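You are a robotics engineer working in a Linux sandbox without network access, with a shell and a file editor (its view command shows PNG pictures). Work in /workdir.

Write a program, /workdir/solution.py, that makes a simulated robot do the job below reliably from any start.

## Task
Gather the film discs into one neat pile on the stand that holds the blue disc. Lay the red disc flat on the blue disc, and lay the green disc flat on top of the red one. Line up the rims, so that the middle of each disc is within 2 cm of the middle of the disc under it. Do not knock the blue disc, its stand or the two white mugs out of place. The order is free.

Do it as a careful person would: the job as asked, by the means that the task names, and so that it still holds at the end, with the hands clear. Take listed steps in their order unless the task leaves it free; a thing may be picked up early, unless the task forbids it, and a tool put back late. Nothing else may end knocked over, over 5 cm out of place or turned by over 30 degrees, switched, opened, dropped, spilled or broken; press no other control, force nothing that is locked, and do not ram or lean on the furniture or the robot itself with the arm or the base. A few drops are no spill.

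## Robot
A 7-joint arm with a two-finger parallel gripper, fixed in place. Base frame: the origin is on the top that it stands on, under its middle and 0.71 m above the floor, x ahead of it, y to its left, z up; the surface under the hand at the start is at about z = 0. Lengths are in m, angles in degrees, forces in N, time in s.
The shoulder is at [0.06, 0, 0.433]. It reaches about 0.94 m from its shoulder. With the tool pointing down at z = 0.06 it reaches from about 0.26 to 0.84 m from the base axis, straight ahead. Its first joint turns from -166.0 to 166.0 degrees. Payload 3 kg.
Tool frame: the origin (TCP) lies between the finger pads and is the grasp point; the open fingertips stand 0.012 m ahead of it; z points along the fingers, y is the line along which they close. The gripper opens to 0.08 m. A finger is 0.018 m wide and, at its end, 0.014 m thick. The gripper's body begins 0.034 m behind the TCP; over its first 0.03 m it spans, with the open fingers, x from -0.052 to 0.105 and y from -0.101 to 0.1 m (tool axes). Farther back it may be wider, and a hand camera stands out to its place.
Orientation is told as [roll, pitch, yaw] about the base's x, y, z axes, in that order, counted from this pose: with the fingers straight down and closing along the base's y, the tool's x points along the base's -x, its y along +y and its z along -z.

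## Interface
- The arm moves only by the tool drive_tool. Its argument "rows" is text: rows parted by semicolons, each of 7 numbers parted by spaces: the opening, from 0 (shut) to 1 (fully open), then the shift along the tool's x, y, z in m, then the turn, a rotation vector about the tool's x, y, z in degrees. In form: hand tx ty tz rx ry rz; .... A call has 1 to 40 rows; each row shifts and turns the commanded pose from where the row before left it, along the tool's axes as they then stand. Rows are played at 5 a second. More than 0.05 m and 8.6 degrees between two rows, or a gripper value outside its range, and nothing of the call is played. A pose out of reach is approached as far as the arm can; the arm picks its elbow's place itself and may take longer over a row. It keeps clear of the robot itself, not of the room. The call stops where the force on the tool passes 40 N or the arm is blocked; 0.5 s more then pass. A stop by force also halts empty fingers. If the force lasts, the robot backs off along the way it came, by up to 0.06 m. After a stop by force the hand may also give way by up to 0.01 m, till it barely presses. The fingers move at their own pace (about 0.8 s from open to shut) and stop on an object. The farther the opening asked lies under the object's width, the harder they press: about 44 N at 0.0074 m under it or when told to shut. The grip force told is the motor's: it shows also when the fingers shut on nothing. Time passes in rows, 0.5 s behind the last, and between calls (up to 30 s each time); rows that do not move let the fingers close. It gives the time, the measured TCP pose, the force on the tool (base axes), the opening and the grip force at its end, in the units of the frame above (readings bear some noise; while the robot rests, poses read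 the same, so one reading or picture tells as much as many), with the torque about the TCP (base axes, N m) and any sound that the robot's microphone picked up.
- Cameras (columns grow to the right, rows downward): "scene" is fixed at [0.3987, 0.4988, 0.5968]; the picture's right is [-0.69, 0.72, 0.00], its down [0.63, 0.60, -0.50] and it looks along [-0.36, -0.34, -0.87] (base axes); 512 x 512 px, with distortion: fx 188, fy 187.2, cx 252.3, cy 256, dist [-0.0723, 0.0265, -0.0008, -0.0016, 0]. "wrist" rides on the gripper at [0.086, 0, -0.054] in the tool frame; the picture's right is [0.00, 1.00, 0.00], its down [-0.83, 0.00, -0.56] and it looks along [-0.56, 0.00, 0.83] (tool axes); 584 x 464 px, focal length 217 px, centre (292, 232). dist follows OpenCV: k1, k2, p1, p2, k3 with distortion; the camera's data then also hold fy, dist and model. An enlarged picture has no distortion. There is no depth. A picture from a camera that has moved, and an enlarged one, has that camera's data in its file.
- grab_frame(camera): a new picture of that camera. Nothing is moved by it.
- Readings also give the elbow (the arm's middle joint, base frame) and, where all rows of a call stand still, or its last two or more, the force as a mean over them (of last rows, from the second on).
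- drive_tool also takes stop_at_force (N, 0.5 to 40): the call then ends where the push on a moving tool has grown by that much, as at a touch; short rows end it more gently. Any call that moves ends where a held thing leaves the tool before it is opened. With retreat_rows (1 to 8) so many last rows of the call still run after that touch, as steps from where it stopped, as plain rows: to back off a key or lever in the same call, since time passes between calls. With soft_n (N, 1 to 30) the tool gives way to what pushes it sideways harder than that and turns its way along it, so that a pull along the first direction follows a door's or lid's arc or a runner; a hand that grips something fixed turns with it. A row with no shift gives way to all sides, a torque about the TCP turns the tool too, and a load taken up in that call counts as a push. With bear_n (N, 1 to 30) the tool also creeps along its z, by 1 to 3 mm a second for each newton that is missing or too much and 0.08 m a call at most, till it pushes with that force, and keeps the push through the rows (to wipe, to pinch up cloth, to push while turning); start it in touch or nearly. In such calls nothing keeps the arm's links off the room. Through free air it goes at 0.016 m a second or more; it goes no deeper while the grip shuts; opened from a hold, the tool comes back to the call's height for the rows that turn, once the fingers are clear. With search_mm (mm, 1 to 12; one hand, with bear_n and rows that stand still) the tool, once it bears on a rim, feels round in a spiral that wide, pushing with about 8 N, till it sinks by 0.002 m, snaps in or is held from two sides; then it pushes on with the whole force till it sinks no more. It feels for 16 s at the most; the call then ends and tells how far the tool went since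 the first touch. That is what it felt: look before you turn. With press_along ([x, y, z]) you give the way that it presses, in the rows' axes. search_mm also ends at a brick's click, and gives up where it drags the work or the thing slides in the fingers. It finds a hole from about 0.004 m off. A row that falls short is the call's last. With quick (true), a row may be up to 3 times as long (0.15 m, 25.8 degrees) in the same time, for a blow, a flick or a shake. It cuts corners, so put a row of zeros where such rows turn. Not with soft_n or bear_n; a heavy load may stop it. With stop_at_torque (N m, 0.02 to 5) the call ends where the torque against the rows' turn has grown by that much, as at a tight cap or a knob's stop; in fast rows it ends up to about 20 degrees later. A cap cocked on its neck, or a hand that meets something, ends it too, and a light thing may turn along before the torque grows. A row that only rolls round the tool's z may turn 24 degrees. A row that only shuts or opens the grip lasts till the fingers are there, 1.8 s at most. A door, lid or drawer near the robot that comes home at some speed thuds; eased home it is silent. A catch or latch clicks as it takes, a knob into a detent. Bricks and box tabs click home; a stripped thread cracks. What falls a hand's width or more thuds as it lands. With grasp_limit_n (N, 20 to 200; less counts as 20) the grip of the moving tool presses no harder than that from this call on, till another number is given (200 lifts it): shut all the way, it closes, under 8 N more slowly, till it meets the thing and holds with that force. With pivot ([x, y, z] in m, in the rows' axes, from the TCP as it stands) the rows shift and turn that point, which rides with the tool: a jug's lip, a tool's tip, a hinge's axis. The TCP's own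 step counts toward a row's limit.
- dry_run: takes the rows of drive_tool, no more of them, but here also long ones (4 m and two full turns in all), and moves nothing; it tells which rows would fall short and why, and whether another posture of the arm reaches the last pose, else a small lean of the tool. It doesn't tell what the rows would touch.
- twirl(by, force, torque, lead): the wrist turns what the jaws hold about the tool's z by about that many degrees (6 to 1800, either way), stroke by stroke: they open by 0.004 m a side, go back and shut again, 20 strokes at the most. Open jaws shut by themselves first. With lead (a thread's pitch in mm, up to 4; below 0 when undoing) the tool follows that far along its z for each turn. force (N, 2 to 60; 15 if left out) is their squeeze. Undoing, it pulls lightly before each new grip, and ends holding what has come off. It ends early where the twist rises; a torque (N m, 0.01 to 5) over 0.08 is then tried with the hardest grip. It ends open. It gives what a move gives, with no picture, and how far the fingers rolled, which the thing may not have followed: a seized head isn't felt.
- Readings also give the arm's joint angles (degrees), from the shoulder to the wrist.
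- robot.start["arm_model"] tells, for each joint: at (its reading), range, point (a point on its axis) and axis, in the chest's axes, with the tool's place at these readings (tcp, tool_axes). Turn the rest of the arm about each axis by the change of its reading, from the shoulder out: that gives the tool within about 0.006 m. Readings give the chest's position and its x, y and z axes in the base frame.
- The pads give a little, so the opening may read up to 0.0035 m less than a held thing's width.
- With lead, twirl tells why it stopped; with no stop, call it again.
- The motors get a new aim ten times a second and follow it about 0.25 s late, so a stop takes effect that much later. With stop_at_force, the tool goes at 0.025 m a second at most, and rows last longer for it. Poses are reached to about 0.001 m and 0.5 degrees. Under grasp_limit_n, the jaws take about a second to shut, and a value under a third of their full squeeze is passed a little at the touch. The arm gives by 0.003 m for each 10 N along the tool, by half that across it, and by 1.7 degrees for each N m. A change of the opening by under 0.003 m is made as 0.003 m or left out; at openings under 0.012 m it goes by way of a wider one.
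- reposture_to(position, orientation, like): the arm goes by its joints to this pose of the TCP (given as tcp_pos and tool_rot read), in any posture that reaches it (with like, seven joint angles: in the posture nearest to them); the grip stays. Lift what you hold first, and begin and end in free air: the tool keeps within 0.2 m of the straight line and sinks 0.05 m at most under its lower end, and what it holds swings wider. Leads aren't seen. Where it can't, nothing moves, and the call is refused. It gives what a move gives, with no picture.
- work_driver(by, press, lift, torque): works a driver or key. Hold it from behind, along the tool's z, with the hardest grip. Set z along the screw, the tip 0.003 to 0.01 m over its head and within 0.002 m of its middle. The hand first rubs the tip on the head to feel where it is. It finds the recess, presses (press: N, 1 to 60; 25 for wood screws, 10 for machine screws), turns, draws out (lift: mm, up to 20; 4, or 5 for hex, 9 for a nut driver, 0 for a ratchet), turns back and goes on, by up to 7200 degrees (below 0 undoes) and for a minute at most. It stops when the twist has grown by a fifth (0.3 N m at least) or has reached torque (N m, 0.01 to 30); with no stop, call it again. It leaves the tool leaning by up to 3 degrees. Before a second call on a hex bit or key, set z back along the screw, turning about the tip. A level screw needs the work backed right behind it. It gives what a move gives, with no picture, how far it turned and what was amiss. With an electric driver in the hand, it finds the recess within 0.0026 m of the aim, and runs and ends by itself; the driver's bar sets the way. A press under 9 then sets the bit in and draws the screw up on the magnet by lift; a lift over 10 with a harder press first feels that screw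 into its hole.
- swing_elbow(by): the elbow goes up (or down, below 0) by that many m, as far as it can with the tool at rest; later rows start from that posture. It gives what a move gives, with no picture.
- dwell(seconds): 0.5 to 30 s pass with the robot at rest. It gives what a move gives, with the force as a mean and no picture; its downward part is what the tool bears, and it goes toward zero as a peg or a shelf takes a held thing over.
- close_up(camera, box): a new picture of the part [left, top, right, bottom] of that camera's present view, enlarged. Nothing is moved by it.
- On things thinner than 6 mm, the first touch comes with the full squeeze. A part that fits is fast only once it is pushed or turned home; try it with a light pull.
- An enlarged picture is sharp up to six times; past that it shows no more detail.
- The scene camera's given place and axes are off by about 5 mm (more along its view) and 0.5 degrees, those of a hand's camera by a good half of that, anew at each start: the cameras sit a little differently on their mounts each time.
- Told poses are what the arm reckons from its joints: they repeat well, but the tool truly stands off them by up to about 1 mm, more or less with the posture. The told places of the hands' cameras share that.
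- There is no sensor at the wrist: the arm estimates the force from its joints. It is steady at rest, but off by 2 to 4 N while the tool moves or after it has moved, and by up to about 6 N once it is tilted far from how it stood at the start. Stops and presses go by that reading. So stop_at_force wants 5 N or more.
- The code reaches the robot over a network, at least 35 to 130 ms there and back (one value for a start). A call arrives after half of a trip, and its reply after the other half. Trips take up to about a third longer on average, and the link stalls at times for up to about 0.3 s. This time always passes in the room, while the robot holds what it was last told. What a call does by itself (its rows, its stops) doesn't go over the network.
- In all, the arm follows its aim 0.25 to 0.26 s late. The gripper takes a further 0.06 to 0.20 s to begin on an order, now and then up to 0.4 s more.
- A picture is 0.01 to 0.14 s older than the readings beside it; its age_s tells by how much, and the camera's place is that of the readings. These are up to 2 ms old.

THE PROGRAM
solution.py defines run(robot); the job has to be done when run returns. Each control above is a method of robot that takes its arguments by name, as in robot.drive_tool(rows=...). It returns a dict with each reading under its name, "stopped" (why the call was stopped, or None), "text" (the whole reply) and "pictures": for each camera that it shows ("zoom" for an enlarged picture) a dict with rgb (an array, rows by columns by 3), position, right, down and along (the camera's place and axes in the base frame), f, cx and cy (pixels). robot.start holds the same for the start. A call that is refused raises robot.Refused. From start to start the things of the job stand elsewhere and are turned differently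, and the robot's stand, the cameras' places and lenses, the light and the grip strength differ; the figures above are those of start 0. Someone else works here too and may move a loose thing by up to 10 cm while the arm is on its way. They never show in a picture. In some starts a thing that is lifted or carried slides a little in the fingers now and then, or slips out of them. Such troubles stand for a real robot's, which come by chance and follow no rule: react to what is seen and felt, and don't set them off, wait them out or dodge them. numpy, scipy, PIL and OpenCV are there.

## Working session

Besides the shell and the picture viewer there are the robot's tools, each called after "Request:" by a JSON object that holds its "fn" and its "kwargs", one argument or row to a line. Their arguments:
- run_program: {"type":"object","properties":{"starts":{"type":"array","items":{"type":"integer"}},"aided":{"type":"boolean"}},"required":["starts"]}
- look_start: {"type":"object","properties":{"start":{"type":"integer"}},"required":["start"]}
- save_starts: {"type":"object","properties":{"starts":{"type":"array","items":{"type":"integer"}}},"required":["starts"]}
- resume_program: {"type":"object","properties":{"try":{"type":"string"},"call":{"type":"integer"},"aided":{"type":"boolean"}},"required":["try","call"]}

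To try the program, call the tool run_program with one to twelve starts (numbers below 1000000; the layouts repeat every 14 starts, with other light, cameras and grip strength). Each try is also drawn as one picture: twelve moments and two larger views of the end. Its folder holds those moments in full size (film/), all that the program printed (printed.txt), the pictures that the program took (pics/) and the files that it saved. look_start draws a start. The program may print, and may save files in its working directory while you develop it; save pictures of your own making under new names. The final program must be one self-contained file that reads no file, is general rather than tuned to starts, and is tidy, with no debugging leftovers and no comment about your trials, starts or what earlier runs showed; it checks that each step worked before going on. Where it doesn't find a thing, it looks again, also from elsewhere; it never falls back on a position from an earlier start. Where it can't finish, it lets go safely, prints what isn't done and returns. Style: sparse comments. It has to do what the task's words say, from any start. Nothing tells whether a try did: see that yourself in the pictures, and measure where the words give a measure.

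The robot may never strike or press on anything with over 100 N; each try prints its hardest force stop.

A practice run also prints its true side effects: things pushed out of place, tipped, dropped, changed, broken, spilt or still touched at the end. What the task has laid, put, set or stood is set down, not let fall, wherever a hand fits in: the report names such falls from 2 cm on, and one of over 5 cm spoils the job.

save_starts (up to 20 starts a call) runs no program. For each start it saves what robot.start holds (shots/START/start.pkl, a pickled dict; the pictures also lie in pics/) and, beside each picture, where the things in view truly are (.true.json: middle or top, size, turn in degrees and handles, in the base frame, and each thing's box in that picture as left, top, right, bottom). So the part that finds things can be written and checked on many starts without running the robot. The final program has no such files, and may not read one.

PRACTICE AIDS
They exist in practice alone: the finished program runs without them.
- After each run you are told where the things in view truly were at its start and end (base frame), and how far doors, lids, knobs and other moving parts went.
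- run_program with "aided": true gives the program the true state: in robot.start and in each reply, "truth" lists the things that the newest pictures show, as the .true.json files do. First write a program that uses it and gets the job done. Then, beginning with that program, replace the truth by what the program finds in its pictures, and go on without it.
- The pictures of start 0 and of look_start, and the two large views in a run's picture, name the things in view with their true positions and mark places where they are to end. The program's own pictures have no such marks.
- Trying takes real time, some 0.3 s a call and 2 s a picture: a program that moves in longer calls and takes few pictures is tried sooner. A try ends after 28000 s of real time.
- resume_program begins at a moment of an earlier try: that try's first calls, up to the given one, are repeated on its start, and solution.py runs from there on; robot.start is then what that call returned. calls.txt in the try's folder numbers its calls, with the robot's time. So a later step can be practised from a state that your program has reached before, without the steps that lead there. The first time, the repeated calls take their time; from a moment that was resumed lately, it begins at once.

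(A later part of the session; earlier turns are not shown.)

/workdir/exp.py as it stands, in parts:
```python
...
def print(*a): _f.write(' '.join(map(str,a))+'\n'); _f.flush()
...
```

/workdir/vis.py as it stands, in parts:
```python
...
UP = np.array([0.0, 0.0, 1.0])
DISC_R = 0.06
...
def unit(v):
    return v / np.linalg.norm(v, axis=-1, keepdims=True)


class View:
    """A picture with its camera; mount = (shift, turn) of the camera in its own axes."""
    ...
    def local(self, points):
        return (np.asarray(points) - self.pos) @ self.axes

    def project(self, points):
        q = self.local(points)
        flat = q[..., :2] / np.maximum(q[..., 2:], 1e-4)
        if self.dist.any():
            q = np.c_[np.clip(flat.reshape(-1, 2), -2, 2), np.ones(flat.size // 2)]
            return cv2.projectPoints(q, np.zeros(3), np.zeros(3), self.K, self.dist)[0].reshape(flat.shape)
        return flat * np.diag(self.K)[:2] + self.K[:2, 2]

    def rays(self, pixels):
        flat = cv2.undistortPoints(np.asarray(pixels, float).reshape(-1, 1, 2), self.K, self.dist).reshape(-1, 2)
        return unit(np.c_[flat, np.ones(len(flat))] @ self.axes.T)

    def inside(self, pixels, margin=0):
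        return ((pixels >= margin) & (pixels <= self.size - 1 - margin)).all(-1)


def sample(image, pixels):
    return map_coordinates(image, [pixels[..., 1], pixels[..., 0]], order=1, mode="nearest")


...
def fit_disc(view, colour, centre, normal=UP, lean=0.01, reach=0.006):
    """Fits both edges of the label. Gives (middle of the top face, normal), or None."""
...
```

View /workdir/m1.png

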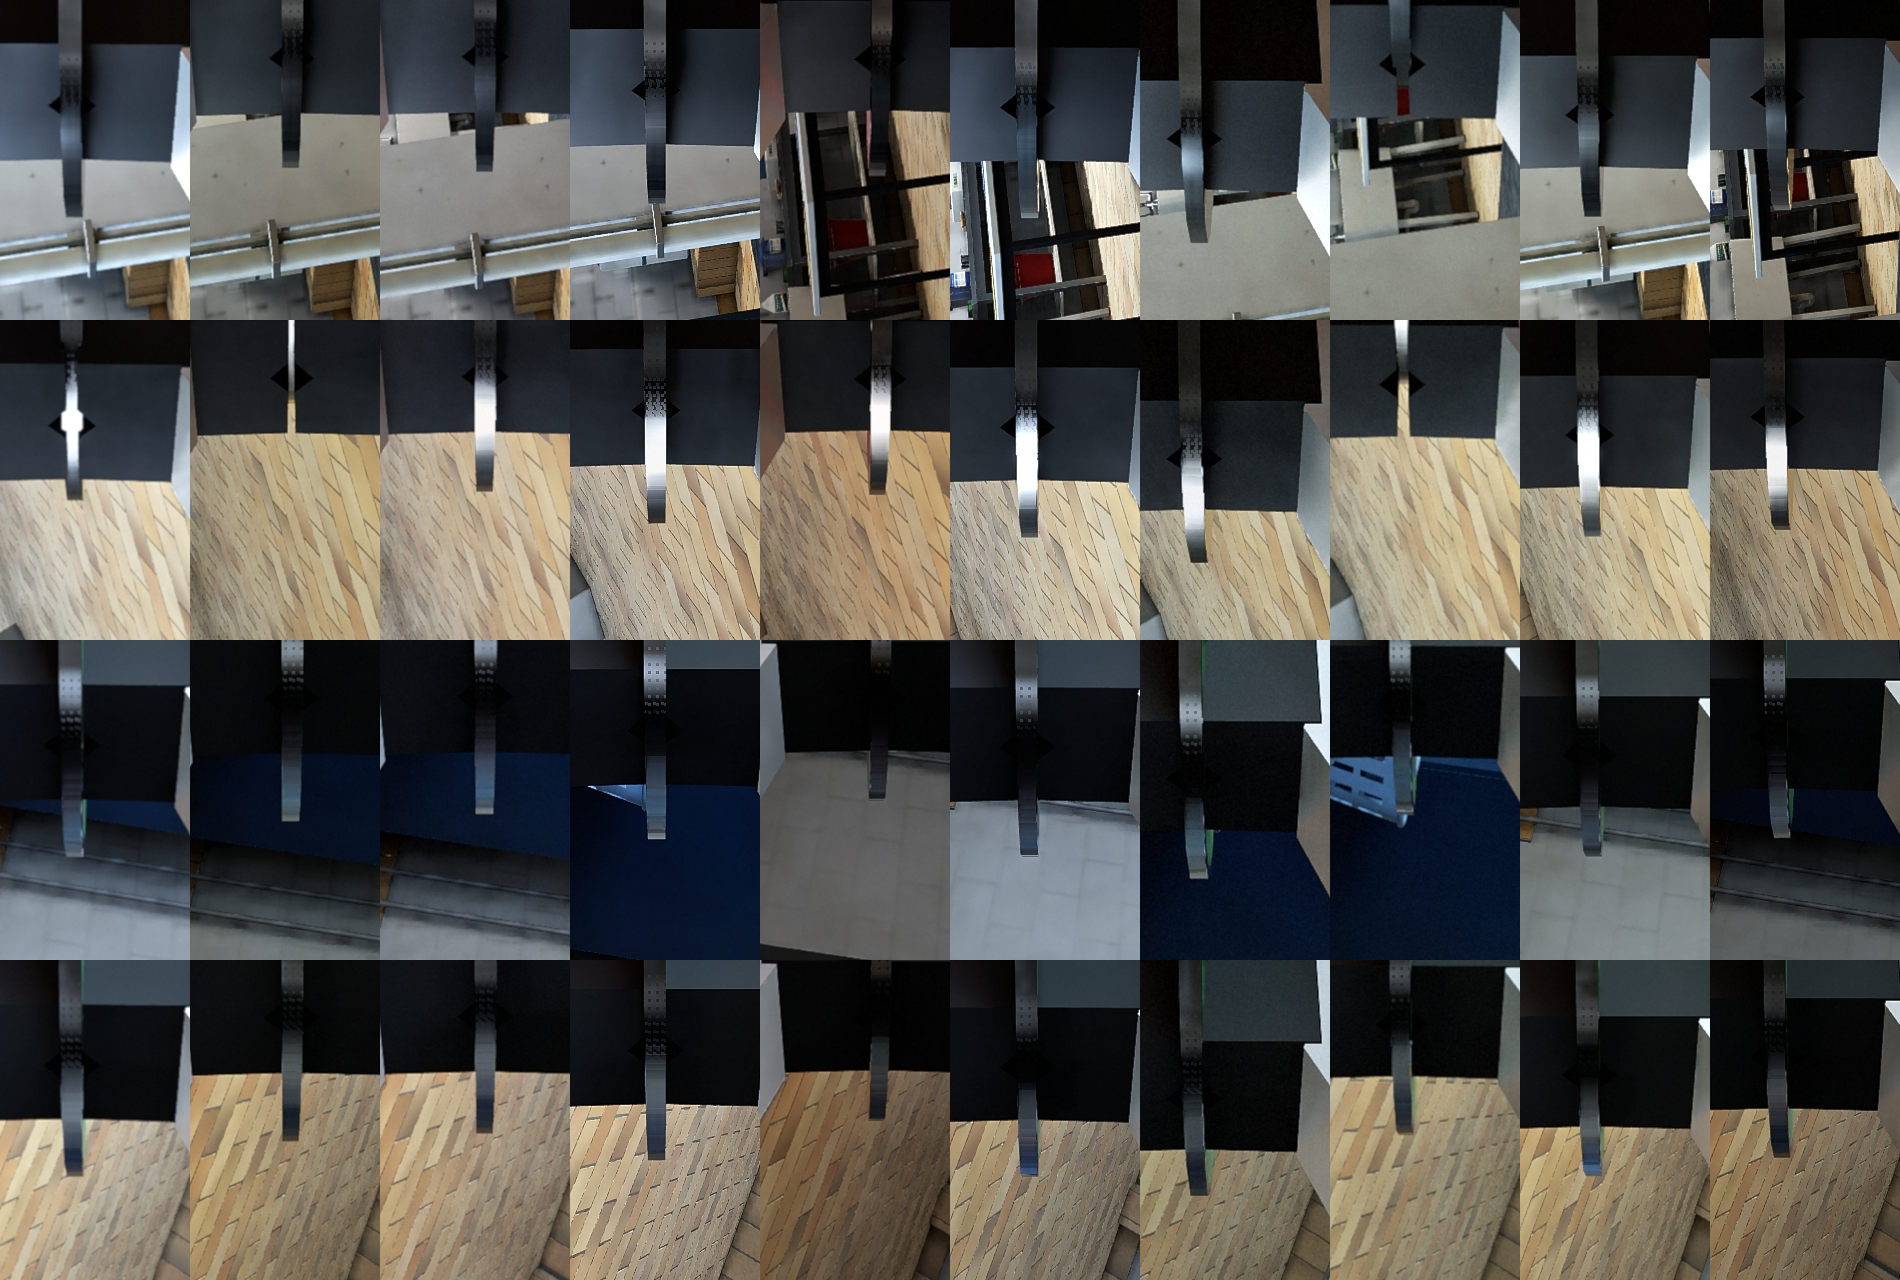

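View /workdir/m.png

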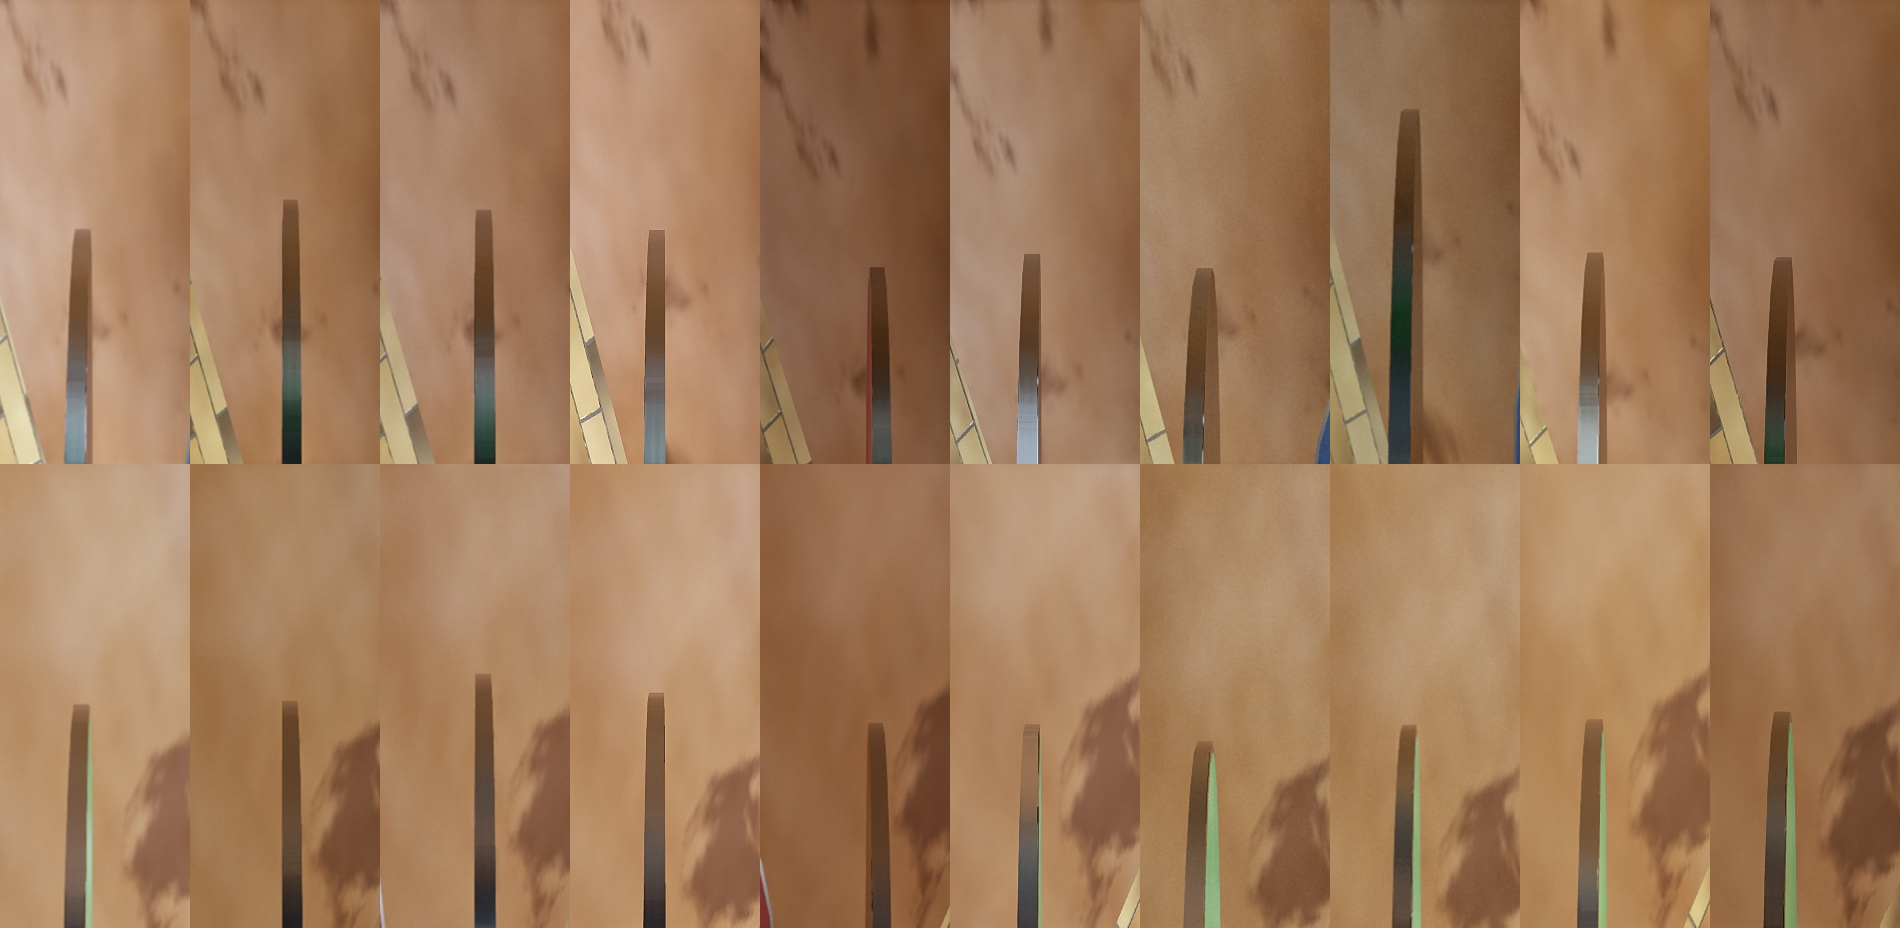

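```bash
cd /workdir && sed -i 's/^HUB_R = .*/HUB_R = 0.01875/' vis.py && cat > vis2.py <<'E'
from vis import *
MUG_R = 0.039
DISC_T = 0.002


def calibrate(sightings):
    """The wrist camera's mount error that best explains level discs seen from several poses."""
    keys = sorted({key for key, *_ in sightings})
    rows, values = [np.c_[np.diag([1 / 0.003] * 3 + [1 / 0.006] * 3), np.zeros((6, 3 * len(keys)))]], [np.zeros(6)]
    for key, position, axes, centre, normal in sightings:
        place = np.zeros((3, 3 * len(keys)))
        place[:, 3 * keys.index(key):][:, :3] = -np.eye(3)
        rows.append(np.c_[axes, axes @ np.cross(centre, np.eye(3)), place] / 0.0005)
        values.append(-(position + axes @ centre) / 0.0005)
        rows.append(np.c_[np.zeros((3, 3)), axes @ np.cross(normal, np.eye(3)), 0 * place][:2] / 0.005)
        values.append(-(axes @ normal)[:2] / 0.005)
    return np.linalg.lstsq(np.vstack(rows), np.concatenate(values), rcond=None)[0][:6]


def mug_axis(views, top):
    """Where the white mug stands under a disc: the outline that best parts pale from wood."""
    steps = np.arange(-0.034, 0.0341, 0.002)
    axes = top * [1, 1, 0] + np.array([[x, y, 0] for x in steps for y in steps if np.hypot(x, y) < 0.035])
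    total = np.zeros(len(axes))
    for view in views:
        rgb = cv2.GaussianBlur(view.rgb, (0, 0), 1.0) + 4
        pale = rgb.min(-1) / rgb.max(-1)
        towards = view.pos[:2] - axes[:, :2]
        facing = np.arctan2(towards[:, 1], towards[:, 0])[:, None]
        half = np.arccos(np.minimum(MUG_R / np.linalg.norm(towards, axis=1), 1))[:, None]
        heights = np.linspace(0.008, top[2] - 0.01, 10)
        angles = facing + half * np.r_[np.linspace(-1, 1, 20), np.ones(10), -np.ones(10)]
        outward = np.stack([np.cos(angles), np.sin(angles), 0 * angles], -1)
        outline = axes[:, None] + MUG_R * outward + np.r_[np.zeros(20), heights, heights][:, None] * UP
        inner, outer = view.project(outline - 0.003 * outward), view.project(outline + 0.003 * outward)
        level = outline + (view.pos - outline) * (top[2] - outline[..., 2:]) / (view.pos[2] - outline[..., 2:])
        seen = (np.linalg.norm(level - top, axis=-1) > DISC_R + 0.004) & view.inside(outer)
        total += (np.clip(sample(pale, inner) - sample(pale, outer), -0.2, 0.2) * seen).sum(1)
    return axes[total.argmax()], total


def bar_end(view, width, upper, columns, rows):
    """The end of a dark upright bar, as (pixel, contrast); upper tells which end."""
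    image = np.log(cv2.GaussianBlur(view.rgb.mean(-1), (0, 0), 1.0) + 8)
    image = image if upper else image[::-1]
    half, reach = int(round(width / 2)), int(round(0.6 * width))
    step_down = cv2.blur(np.roll(image, 3, 0) - np.roll(image, -3, 0), (2 * half - 5, 1))
    step_right = cv2.blur(np.roll(image, 3, 1) - np.roll(image, -3, 1), (1, reach))
    below, above = np.roll(step_right, -reach // 2 - 2, 0), np.roll(step_right, reach // 2 + 3, 0)
    sides = np.minimum(np.roll(below, half, 1), -np.roll(below, -half, 1))
    beyond = np.maximum(np.roll(above, half, 1) - np.roll(above, -half, 1), 0) / 2
    score = np.minimum(step_down, sides) + 0.3 * np.clip(step_down, None, 2 * np.abs(sides)) - 0.5 * beyond
    score = (score if upper else score[::-1])[rows[0]:rows[1], columns[0]:columns[1]]
    v, u = np.unravel_index(score.argmax(), score.shape)
    return np.array([u + columns[0], v + rows[0]], float), score.max()
E
cat > t2.py <<'E'
import pickle,sys,time,glob
from vis2 import *
np.set_printoptions(precision=1,suppress=True,linewidth=200)
for d in sorted(glob.glob('runs/010_start*')):
    rec={r['tag']:r for r in pickle.load(open(d+'/rec.pkl','rb'))}
    S=[];mount=np.zeros(6);print(d)
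    T0=[np.array(t['centre'])+[0,0,0.001] for t in rec['sceneB']['truth']+rec['sceneR']['truth']+rec['sceneG']['truth'] if t['name']=='film disc']
    tr={'blue':min(T0,key=lambda c:c[2]),'red':min(T0,key=lambda c:c[0]),'green':max(T0,key=lambda c:c[0])}
    for K,col in(('R','red'),('G','green')):
        o=''
        for tag in('v1','v2','v3','v4'):
            v=View(rec[K+tag]['pic'],mount); c,n=fit_disc(v,col,tr[col])
            o+=' %s'%((c-tr[col])*1000)
            S.append((col,v.told_pos,v.told_axes,v.local(c),n@v.axes)); mount=calibrate(S)
        vs=[View(rec[K+t]['pic'],mount) for t in('v1','v2')]
        t0=time.time();m1,tot=mug_axis(vs[:1],c);t1=time.time()-t0; m2,tot2=mug_axis(vs,c)
        print(' ',K,o,'mount',mount[:3]*1000,np.degrees(mount[3:])*10,'mug',(m1-c)[:2]*1000,'%.1f'%tot.max(),(m2-c)[:2]*1000,'%.1f'%tot2.max(),'%.2f'%t1)
        v=View(rec[K+'near']['pic'],mount); c,n=fit_disc(v,'blue' if K=='R' else 'red',tr['blue'])
        print('     pile',(c-tr['blue'])*1000)
        p,R=rec[K+'e1']['pose']
        v1,v2=View(rec[K+'e1']['pic'],mount),View(rec[K+'e2']['pic'],mount)
        w=0.002*v1.f/0.123
        u2=int(v2.project(p+R@[0.058,0,0.065])[0]); far,s2=bar_end(v2,w,True,(u2-30,u2+30),(12,450))
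        u1,r1=v1.project(p+R@[-0.009,0,-0.005]).astype(int)
        near,s1=bar_end(v1,w,False,(u1-20,u1+20),(r1,450))
        a,b=v1.rays([near])[0],v2.rays([far])[0]
        cen=v1.pos+unit(a+b)*DISC_R/np.sin(np.arccos(a@b)/2)
        print('     far',far,u2,'%.2f'%s2,'near',near,(u1,r1),'%.2f'%s1,'inhand',(cen-p)@R*1000,[l.split('[')[1].split(']')[0] for l in open(d+'/log.txt') if l.startswith('%d near'%(K=='G'))])
E
python t2.py
```

```text
runs/010_start1
  R  [1.8 0.2 2.4] [-0.4 -1.1  3.3] [-0.1 -1.5  0.3] [-0.1 -0.9  0.1] mount [ 2.2 -1.1  1.7] [ 0.6 -0.1 -3. ] mug [-2.  0.] 4.8 [0. 2.] 9.4 0.03
     pile [-0.1 -0.5 -0.2]
     far [277. 230.] 271 0.38 near [269. 238.] (np.int64(261), np.int64(211)) 1.20 inhand [ 0.2  0.  54.8] [' 0.8  1.  55.1']
  G  [-0.7  0.3  0.6] [-0.7  0.4  0.5] [-0.5 -0.6  0.9] [-0.1 -0.2  0.5] mount [ 2.  -1.3  1.9] [-0.2 -0.1 -2.8] mug [ 0. -2.] 4.8 [0. 0.] 9.3 0.03
     pile [-0.6 -0.   1.8]
     far [276. 241.] 274 0.36 near [269. 274.] (np.int64(265), np.int64(216)) 0.94 inhand [-0.1 -0.3 52.1] ['-0.9 -0.4 51.9']
runs/010_start10
  R  [ 2.  -0.2 -0.7] [ 2.4  0.  -1. ] [ 2.7 -0.1 -0.1] [ 2.2 -0.4 -0.1] mount [-0.1  0.6 -0.8] [ 1.6 -0.5  0.2] mug [-2.  4.] 4.4 [-2.  4.] 8.9 0.03
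     pile [ 0.6 -0.7 -0.5]
     far [295. 200.] 290 0.37 near [290. 275.] (np.int64(292), np.int64(176)) 0.07 inhand [ 3.7  0.2 46.9] [' 0.3  0.7 58.6']
  G  [-1.2  0.6 -0.1] [-0.8  0.5 -0.9] [-0.8  0.5 -0.6] [-0.8  1.3 -0.1] mount [-0.4  0.7 -0.8] [1.8 1.2 1. ] mug [0. 0.] 4.8 [0. 0.] 9.6 0.03
     pile [-1.5  0.8  0.7]
     far [294. 238.] 289 0.34 near [295. 240.] (np.int64(290), np.int64(194)) 1.02 inhand [-0.8  0.6 53.7] ['-1.3  0.  52.8']
runs/010_start11
  R  [ 0.1 -3.4 -0.9] [ 1.1 -3.1 -1.3] [ 1.2 -3.  -0.3] [ 0.9 -3.2  0.3] mount [-0.1  0.6 -0.9] [ 1.3 -1.6  0.4] mug [-2.  4.] 4.4 [-2.  2.] 8.7 0.03
     pile [-0.5 -2.7 -0.3]
     far [298. 210.] 295 0.39 near [299. 230.] (np.int64(296), np.int64(182)) 1.10 inhand [ 2.6  0.3 52. ] [' 0.   0.2 52.4']
  G  [-3.6  1.8  0.3] [-3.4  0.9 -0.1] [-3.2  0.8  0.6] [-3.   1.1  0.1] mount [-0.4  0.6 -0.6] [ 0.2 -1.4  0.6] mug [ 0. -2.] 4.5 [0. 0.] 9.2 0.03
     pile [-3.8 -0.3  1.7]
     far [297. 211.] 302 0.32 near [299. 232.] (np.int64(305), np.int64(188)) 1.11 inhand [ 2.2 -0.4 52.5] ['-0.4 -1.  52.6']
runs/010_start16
  R  [ 1.6 -1.4  0.8] [ 0.8 -2.7  1.3] [ 1.  -1.8 -0.2] [ 0.3 -2.3 -0.5] mount [ 1.  -0.6  1. ] [-0.7  0.6  0.4] mug [-2.  4.] 4.3 [0. 4.] 8.5 0.03
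     pile [ 0.  -1.1 -0.5]
     far [281. 231.] 281 0.39 near [282. 262.] (np.int64(280), np.int64(205)) 1.46 inhand [ 0.8 -0.2 51.7] ['-0.7  0.1 52. ']
  G  [-2.  -0.6 -0.2] [-1.5 -0.8 -0.4] [-2.  -0.7 -0.3] [-1.  -0.2 -0.4] mount [ 0.7 -0.6  1.2] [-1.5  1.9  0.4] mug [0. 0.] 4.8 [0. 0.] 9.6 0.03
     pile [-2.  -1.3  1.2]
     far [280. 230.] 281 0.43 near [281. 259.] (np.int64(280), np.int64(193)) 1.11 inhand [-0.1 -0.3 51.4] ['-1.1  0.5 51.3']
runs/010_start19
  R  [-5.1  1.9 -4.4] [-2.4  4.  -5.2] [-2.4  4.3 -0.7] [-2.5  3.7 -0.6] mount [-1.6  1.9 -2.8] [-0.5 -3.5 -0.4] mug [0. 2.] 4.5 [0. 2.] 9.1 0.03
     pile [-1.1  5.  -1.4]
     far [311. 267.] 311 0.48 near [312. 232.] (np.int64(315), np.int64(150)) 1.07 inhand [-4.8  0.3 52.4] [' 0.5 -1.  51.5']
  G  [ 2.2 -1.6 -1.2] [ 2.9 -1.5 -2.4] [ 2.6 -0.2 -1.4] [ 2.4 -0.4 -1. ] mount [-2.   2.2 -3.1] [-0.3 -0.8 -0.3] mug [0. 0.] 4.8 [0. 0.] 9.6 0.03
     pile [2.1 2.8 0.3]
     far [311. 260.] 308 0.34 near [312. 218.] (np.int64(312), np.int64(157)) 1.33 inhand [-3.9  0.7 53.9] ['-0.8  0.9 52.1']
runs/010_start20
  R  [0.8 3.3 2.7] [-1.4  2.   1.9] [-0.1  1.9  1. ] [-0.4  1.8  0.2] mount [ 1.3 -1.   1.3] [ 2.5  0.9 -1.7] mug [0. 4.] 4.6 [-2.  2.] 9.3 0.03
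     pile [-0.   1.3 -0.2]
     far [276. 254.] 277 0.47 near [275. 275.] (np.int64(273), np.int64(210)) 1.07 inhand [-1.5 -0.4 52.1] [' 0.2  0.  52.2']
  G  [-0.2 -0.6 -0.2] [ 0.4 -1.1 -0.7] [ 0.4 -0.7  0.1] [ 0.6 -0.5 -0.3] mount [ 1.2 -1.   1.2] [ 2.1  1.6 -1.3] mug [ 0. -2.] 4.8 [0. 0.] 9.6 0.03
     pile [1.3 0.9 1. ]
     far [278. 260.] 274 0.22 near [275. 276.] (np.int64(270), np.int64(223)) 0.45 inhand [-1.3 -0.  53. ] ['-0.2  0.2 52.2']
runs/010_start21
  R  [1.2 4.2 3.3] [-1.8  2.2  4.8] [-2.   2.4  0.3] [-1.4  2.2  0.4] mount [ 3.4 -1.9  2.8] [-0.9 -0.7 -0.3] mug [-2.  2.] 4.8 [-2.  2.] 9.6 0.03
     pile [ 0.5  3.2 -0. ]
     far [259. 269.] 261 0.42 near [253. 302.] (np.int64(254), np.int64(238)) 1.46 inhand [-2.9 -1.2 52.6] [' 1.   0.2 51.3']
  G  [ 3.5 -1.3  0.4] [ 3.9 -1.7 -0.6] [ 3.2 -1.3 -0.8] [ 3.9 -0.6 -0.3] mount [ 3.5 -2.1  3. ] [-0.8  0.5  0.1] mug [ 0. -2.] 4.8 [0. 0.] 9.6 0.03
     pile [2.2 1.8 0.9]
     far [259. 278.] 258 0.26 near [254. 295.] (np.int64(250), np.int64(237)) 0.94 inhand [-4.3 -1.  53.7] [' 0.1  0.2 52.3']
runs/010_start3
  R  [-0.5  3.7 -3.1] [ 1.   4.5 -1.6] [-0.7  2.7  0.2] [-1.   2.  -0.1] mount [ 2.5  1.7 -2.5] [ 1.6 -2.5 -0.9] mug [-2.  4.] 4.3 [-2.  4.] 8.8 0.03
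     pile [ 1.2  3.4 -0.7]
     far [274. 110.] 277 0.38 near [252. 438.] (np.int64(271), np.int64(166)) 0.07 inhand [14.9 -1.2 29.6] ['14.6  0.6 55.3']
  G  [ 3.8 -1.7  0.3] [ 3.8 -2.1 -1.6] [ 3.4 -1.  -0.3] [ 3.5 -0.9 -0.6] mount [ 2.6  1.7 -2.7] [ 2.6 -1.5 -0.5] mug [0. 0.] 4.8 [0. 0.] 9.6 0.03
     pile [ 3.5 -0.6  0.1]
     far [273. 262.] 272 0.40 near [269. 233.] (np.int64(266), np.int64(157)) 0.97 inhand [-3.9 -0.7 52.6] [' 0.2  0.7 51.5']
runs/010_start4
  R  [0.6 3.1 1.5] [-1.1  1.4  2.4] [-1.2  1.4  0.1] [-1.3  0.6 -0.3] mount [ 2.6 -0.9  1.3] [1.1 0.1 0.1] mug [-2.  2.] 4.3 [-2.  2.] 8.9 0.03
     pile [ 0.4  2.3 -0.9]
     far [269. 253.] 260 0.40 near [267. 274.] (np.int64(254), np.int64(225)) 0.91 inhand [-1.1  0.3 53.3] [' 1.   0.9 52.8']
  G  [ 1.6 -1.  -0.2] [ 2.2 -1.4 -0.2] [ 2.1 -1.3  0.2] [ 2.  -1.1 -0. ] mount [ 2.2 -0.9  1.3] [0.6 1.1 0.3] mug [ 0. -2.] 4.8 [0. 0.] 9.6 0.03
     pile [1.4 0.2 1.2]
     far [270. 256.] 267 0.29 near [264. 265.] (np.int64(263), np.int64(207)) 0.53 inhand [-2.4 -0.6 53.2] [' 0.4  0.  51.6']
runs/010_start8
  R  [0.9 1.  0.3] [-1.1  0.8  1.5] [-1.3  1.   1. ] [-1.   0.5 -0.4] mount [ 2.5 -0.4  0.7] [-1.8 -1.8 -0.8] mug [-2.  2.] 4.4 [-2.  2.] 9.2 0.03
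     pile [-0.5  1.3 -0.4]
     far [269. 258.] 266 0.46 near [266. 267.] (np.int64(262), np.int64(204)) 1.40 inhand [-1.7 -0.5 52.3] [' 0.7 -0.2 51.8']
  G  [ 0.9 -1.8 -0.7] [ 1.5 -2.1 -1.4] [ 2.2 -1.7 -0.9] [ 2.5 -1.1 -0.7] mount [ 2.3 -0.2  0.8] [-2.8  0.2 -0.1] mug [0. 0.] 4.8 [0. 0.] 9.6 0.03
     pile [1.5 1.6 1.1]
     far [266. 248.] 270 0.35 near [265. 255.] (np.int64(266), np.int64(186)) 1.15 inhand [-2.2 -1.1 52.1] [' 0.2 -0.4 52.5']
```

```bash
cd /workdir && python - <<'E'
import json,numpy as np,pickle
for s in range(14):
    T={}
    for c in('scene','wrist'):
        for t in json.load(open(f'shots/{s}/pics/000_{c}.true.json'))['things']: T[(t['name'],tuple(t['centre']))]=t
    st=pickle.load(open(f'shots/{s}/start.pkl','rb'))
    print(s,st['tcp_pos'],st['tool_rot'],[(t['name'][:9],t['centre'][:2],t['yaw']) if t['name']!='film disc' else t['centre'][:2] for t in T.values() if 'stand' not in t['name']])
E
ls runs/011_start22; cat runs/011_start22/printed.txt; head -5 runs/011_start22/calls.txt; grep -rh -m2 -A3 "in reach\|fall short" runs/00[2-8]*/printed.txt | head -30
```

```text
0 [0.0588, 0.3841, 0.321] [0.2, 0.0, 0.1] [[0.039, 0.535], [0.438, 0.552], [0.516, 0.262], ('mug', [0.052, 0.547], 45.0)]
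1 [0.2876, 0.462, 0.264] [0.0, 0.0, 0.1] [[0.038, 0.74], [0.438, 0.552], [0.516, 0.262], ('mug', [0.529, 0.274], 45.0), ('mug', [0.051, 0.752], 45.0)]
2 [0.0125, 0.3823, 0.331] [0.0, 0.0, -0.1] [[0.06, 0.626], [0.438, 0.622], [0.516, 0.332], ('mug', [0.073, 0.638], 45.0)]
3 [0.3447, 0.3412, 0.302] [0.0, 0.0, 0.0] [[0.206, 0.643], [0.438, 0.622], [0.516, 0.332], ('mug', [0.529, 0.345], 45.0), ('mug', [0.218, 0.655], 45.0)]
4 [0.4765, 0.0912, 0.2676] [0.0, 0.0, 0.1] [[0.175, 0.6], [0.544, 0.587], [0.622, 0.297], ('mug', [0.635, 0.31], 45.0)]
5 [-0.0991, 0.4664, 0.2665] [0.0, 0.1, 0.1] [[0.061, 0.485], [0.474, 0.516], [0.551, 0.226], ('mug', [0.073, 0.498], 45.0)]
6 [0.1498, 0.3957, 0.2827] [0.0, 0.0, 0.1] [[0.269, 0.579], [0.509, 0.552], [0.587, 0.262], ('mug', [0.282, 0.592], 45.0)]
7 [-0.047, 0.4077, 0.3143] [0.0, 0.0, 0.1] [[0.224, 0.79], [0.473, 0.658], [0.551, 0.368]]
8 [0.4767, 0.0894, 0.3065] [0.0, 0.0, 0.1] [[0.246, 0.603], [0.474, 0.587], [0.551, 0.297], ('mug', [0.564, 0.31], 45.0)]
9 [0.1886, 0.4125, 0.3284] [0.0, 0.0, 0.1] [[0.058, 0.79], [0.474, 0.587], [0.551, 0.297]]
10 [0.2688, 0.3271, 0.2838] [0.0, 0.0, 0.0] [[0.036, 0.812], [0.474, 0.587], [0.551, 0.297], ('mug', [0.564, 0.31], 45.0)]
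11 [0.3038, 0.4452, 0.2403] [0.0, 0.0, 0.0] [[0.155, 0.65], [0.474, 0.587], [0.552, 0.297], ('mug', [0.168, 0.662], 45.0), ('mug', [0.564, 0.31], 45.0)]
12 [0.0739, 0.4156, 0.2788] [0.0, 0.0, 0.1] [[0.123, 0.726], [0.509, 0.552], [0.587, 0.262], ('mug', [0.135, 0.738], 45.0)]
13 [-0.0197, 0.3724, 0.297] [-0.1, 0.0, 0.1] [[0.092, 0.587], [0.438, 0.552], [0.516, 0.262], ('mug', [0.104, 0.6], 45.0)]
calls.txt
film
film.png
log.txt
pics
printed.txt
solution.py
1 4.4 s drive_tool
2 7.4 s drive_tool
3 7.5 s grab_frame
4 7.6 s grab_frame
5 8.8 s drive_tool
1 10 17 {'stopped': None, 'text': "would fall short: row 4, 5, 6, 7, 8, 9, 10, 11, 12, 13, 14, 15, 16, 17 (row 4: the arm would meet the robot's body; short by 0.007 m and 3.0 degrees; another posture of the arm reaches the last pose)", 'would fall short': "row 4, 5, 6, 7, 8, 9, 10, 11, 12, 13, 14, 15, 16, 17 (row 4: the arm would meet the robot's body; short by 0.007 m and 3.0 degrees; another posture of the arm reaches the last pose)", 'truth': [{'name': 'film disc', 'centre': [0.039, 0.535, 0.096], 'size': [0.12, 0.114, 0.002], 'yaw': -45.0, 'tilt': 0, 'foot_top_z': [0.095, 0.097]}, {'name': 'film disc', 'centre': [0.438, 0.552, 0.023], 'size': [0.12, 0.114, 0.002], 'yaw': -45.0, 'tilt': 0, 'foot_top_z': [0.022, 0.024]}, {'name': 'film disc', 'centre': [0.516, 0.262, 0.096], 'size': [0.12, 0.114, 0.002], 'yaw': -45.0, 'tilt': 0, 'foot_top_z': [0.095, 0.097]}, {'name': 'mug', 'centre': [0.052, 0.547, 0.048], 'size': [0.116, 0.078, 0.095], 'yaw': 45.0, 'tilt': 0, 'foot_top_z': [0.0, 0.095], 'handles': [[0.09, 0.585, 0.056]]}], 'pictures': {}}
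1 20 16 {'stopped': None, 'text': "would fall short: row 4, 5, 6, 7, 8, 9, 10, 11, 12, 13, 14, 15, 16 (row 4: the arm would meet the robot's body; short by 0.007 m and 3.0 degrees; another posture of the arm reaches the last pose)", 'would fall short': "row 4, 5, 6, 7, 8, 9, 10, 11, 12, 13, 14, 15, 16 (row 4: the arm would meet the robot's body; short by 0.007 m and 3.0 degrees; another posture of the arm reaches the last pose)", 'truth': [{'name': 'film disc', 'centre': [0.039, 0.535, 0.096], 'size': [0.12, 0.114, 0.002], 'yaw': -45.0, 'tilt': 0, 'foot_top_z': [0.095, 0.097]}, {'name': 'film disc', 'centre': [0.438, 0.552, 0.023], 'size': [0.12, 0.114, 0.002], 'yaw': -45.0, 'tilt': 0, 'foot_top_z': [0.022, 0.024]}, {'name': 'film disc', 'centre': [0.516, 0.262, 0.096], 'size': [0.12, 0.114, 0.002], 'yaw': -45.0, 'tilt': 0, 'foot_top_z': [0.095, 0.097]}, {'name': 'mug', 'centre': [0.052, 0.547, 0.048], 'size': [0.116, 0.078, 0.095], 'yaw': 45.0, 'tilt': 0, 'foot_top_z': [0.0, 0.095], 'handles': [[0.09, 0.585, 0.056]]}], 'pictures': {}}
1 35 15 {'stopped': None, 'text': "would fall short: row 5, 6, 7, 8, 9, 10, 11, 12, 13, 14, 15 (row 5: the arm would meet the robot's body; short by 0.015 m and 8.0 degrees; another posture of the arm reaches the last pose)", 'would fall short': "row 5, 6, 7, 8, 9, 10, 11, 12, 13, 14, 15 (row 5: the arm would meet the robot's body; short by 0.015 m and 8.0 degrees; another posture of the arm reaches the last pose)", 'truth': [{'name': 'film disc', 'centre': [0.039, 0.535, 0.096], 'size': [0.12, 0.114, 0.002], 'yaw': -45.0, 'tilt': 0, 'foot_top_z': [0.095, 0.097]}, {'name': 'film disc', 'centre': [0.438, 0.552, 0.023], 'size': [0.12, 0.114, 0.002], 'yaw': -45.0, 'tilt': 0, 'foot_top_z': [0.022, 0.024]}, {'name': 'film disc', 'centre': [0.516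, 0.262, 0.096], 'size': [0.12, 0.114, 0.002], 'yaw': -45.0, 'tilt': 0, 'foot_top_z': [0.095, 0.097]}, {'name': 'mug', 'centre': [0.052, 0.547, 0.048], 'size': [0.116, 0.078, 0.095], 'yaw': 45.0, 'tilt': 0, 'foot_top_z': [0.0, 0.095], 'handles': [[0.09, 0.585, 0.056]]}], 'pictures': {}}
1 45 15 {'stopped': None, 'text': "would fall short: row 5, 6, 7, 8, 9, 10, 11, 12, 13, 14, 15 (row 5: the arm would meet the robot's body; short by 0.009 m and 5.0 degrees; another posture of the arm reaches the last pose)", 'would fall short': "row 5, 6, 7, 8, 9, 10, 11, 12, 13, 14, 15 (row 5: the arm would meet the robot's body; short by 0.009 m and 5.0 degrees; another posture of the arm reaches the last pose)", 'truth': [{'name': 'film disc', 'centre': [0.039, 0.535, 0.096], 'size': [0.12, 0.114, 0.002], 'yaw': -45.0, 'tilt': 0, 'foot_top_z': [0.095, 0.097]}, {'name': 'film disc', 'centre': [0.438, 0.552, 0.023], 'size': [0.12, 0.114, 0.002], 'yaw': -45.0, 'tilt': 0, 'foot_top_z': [0.022, 0.024]}, {'name': 'film disc', 'centre': [0.516, 0.262, 0.096], 'size': [0.12, 0.114, 0.002], 'yaw': -45.0, 'tilt': 0, 'foot_top_z': [0.095, 0.097]}, {'name': 'mug', 'centre': [0.052, 0.547, 0.048], 'size': [0.116, 0.078, 0.095], 'yaw': 45.0, 'tilt': 0, 'foot_top_z': [0.0, 0.095], 'handles': [[0.09, 0.585, 0.056]]}], 'pictures': {}}
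1 55 14 {'stopped': None, 'text': "would fall short: row 5, 6, 7, 8, 9, 10, 11, 12, 13, 14 (row 5: the arm would meet the robot's body; short by 0.005 m and 3.0 degrees; another posture of the arm reaches the last pose)", 'would fall short': "row 5, 6, 7, 8, 9, 10, 11, 12, 13, 14 (row 5: the arm would meet the robot's body; short by 0.005 m and 3.0 degrees; another posture of the arm reaches the last pose)", 'truth': [{'name': 'film disc', 'centre': [0.039, 0.535, 0.096], 'size': [0.12, 0.114, 0.002], 'yaw': -45.0, 'tilt': 0, 'foot_top_z': [0.095, 0.097]}, {'name': 'film disc', 'centre': [0.438, 0.552, 0.023], 'size': [0.12, 0.114, 0.002], 'yaw': -45.0, 'tilt': 0, 'foot_top_z': [0.022, 0.024]}, {'name': 'film disc', 'centre': [0.516, 0.262, 0.096], 'size': [0.12, 0.114, 0.002], 'yaw': -45.0, 'tilt': 0, 'foot_top_z': [0.095, 0.097]}, {'name': 'mug', 'centre': [0.052, 0.547, 0.048], 'size': [0.116, 0.078, 0.095], 'yaw': 45.0, 'tilt': 0, 'foot_top_z': [0.0, 0.095], 'handles': [[0.09, 0.585, 0.056]]}], 'pictures': {}}
```

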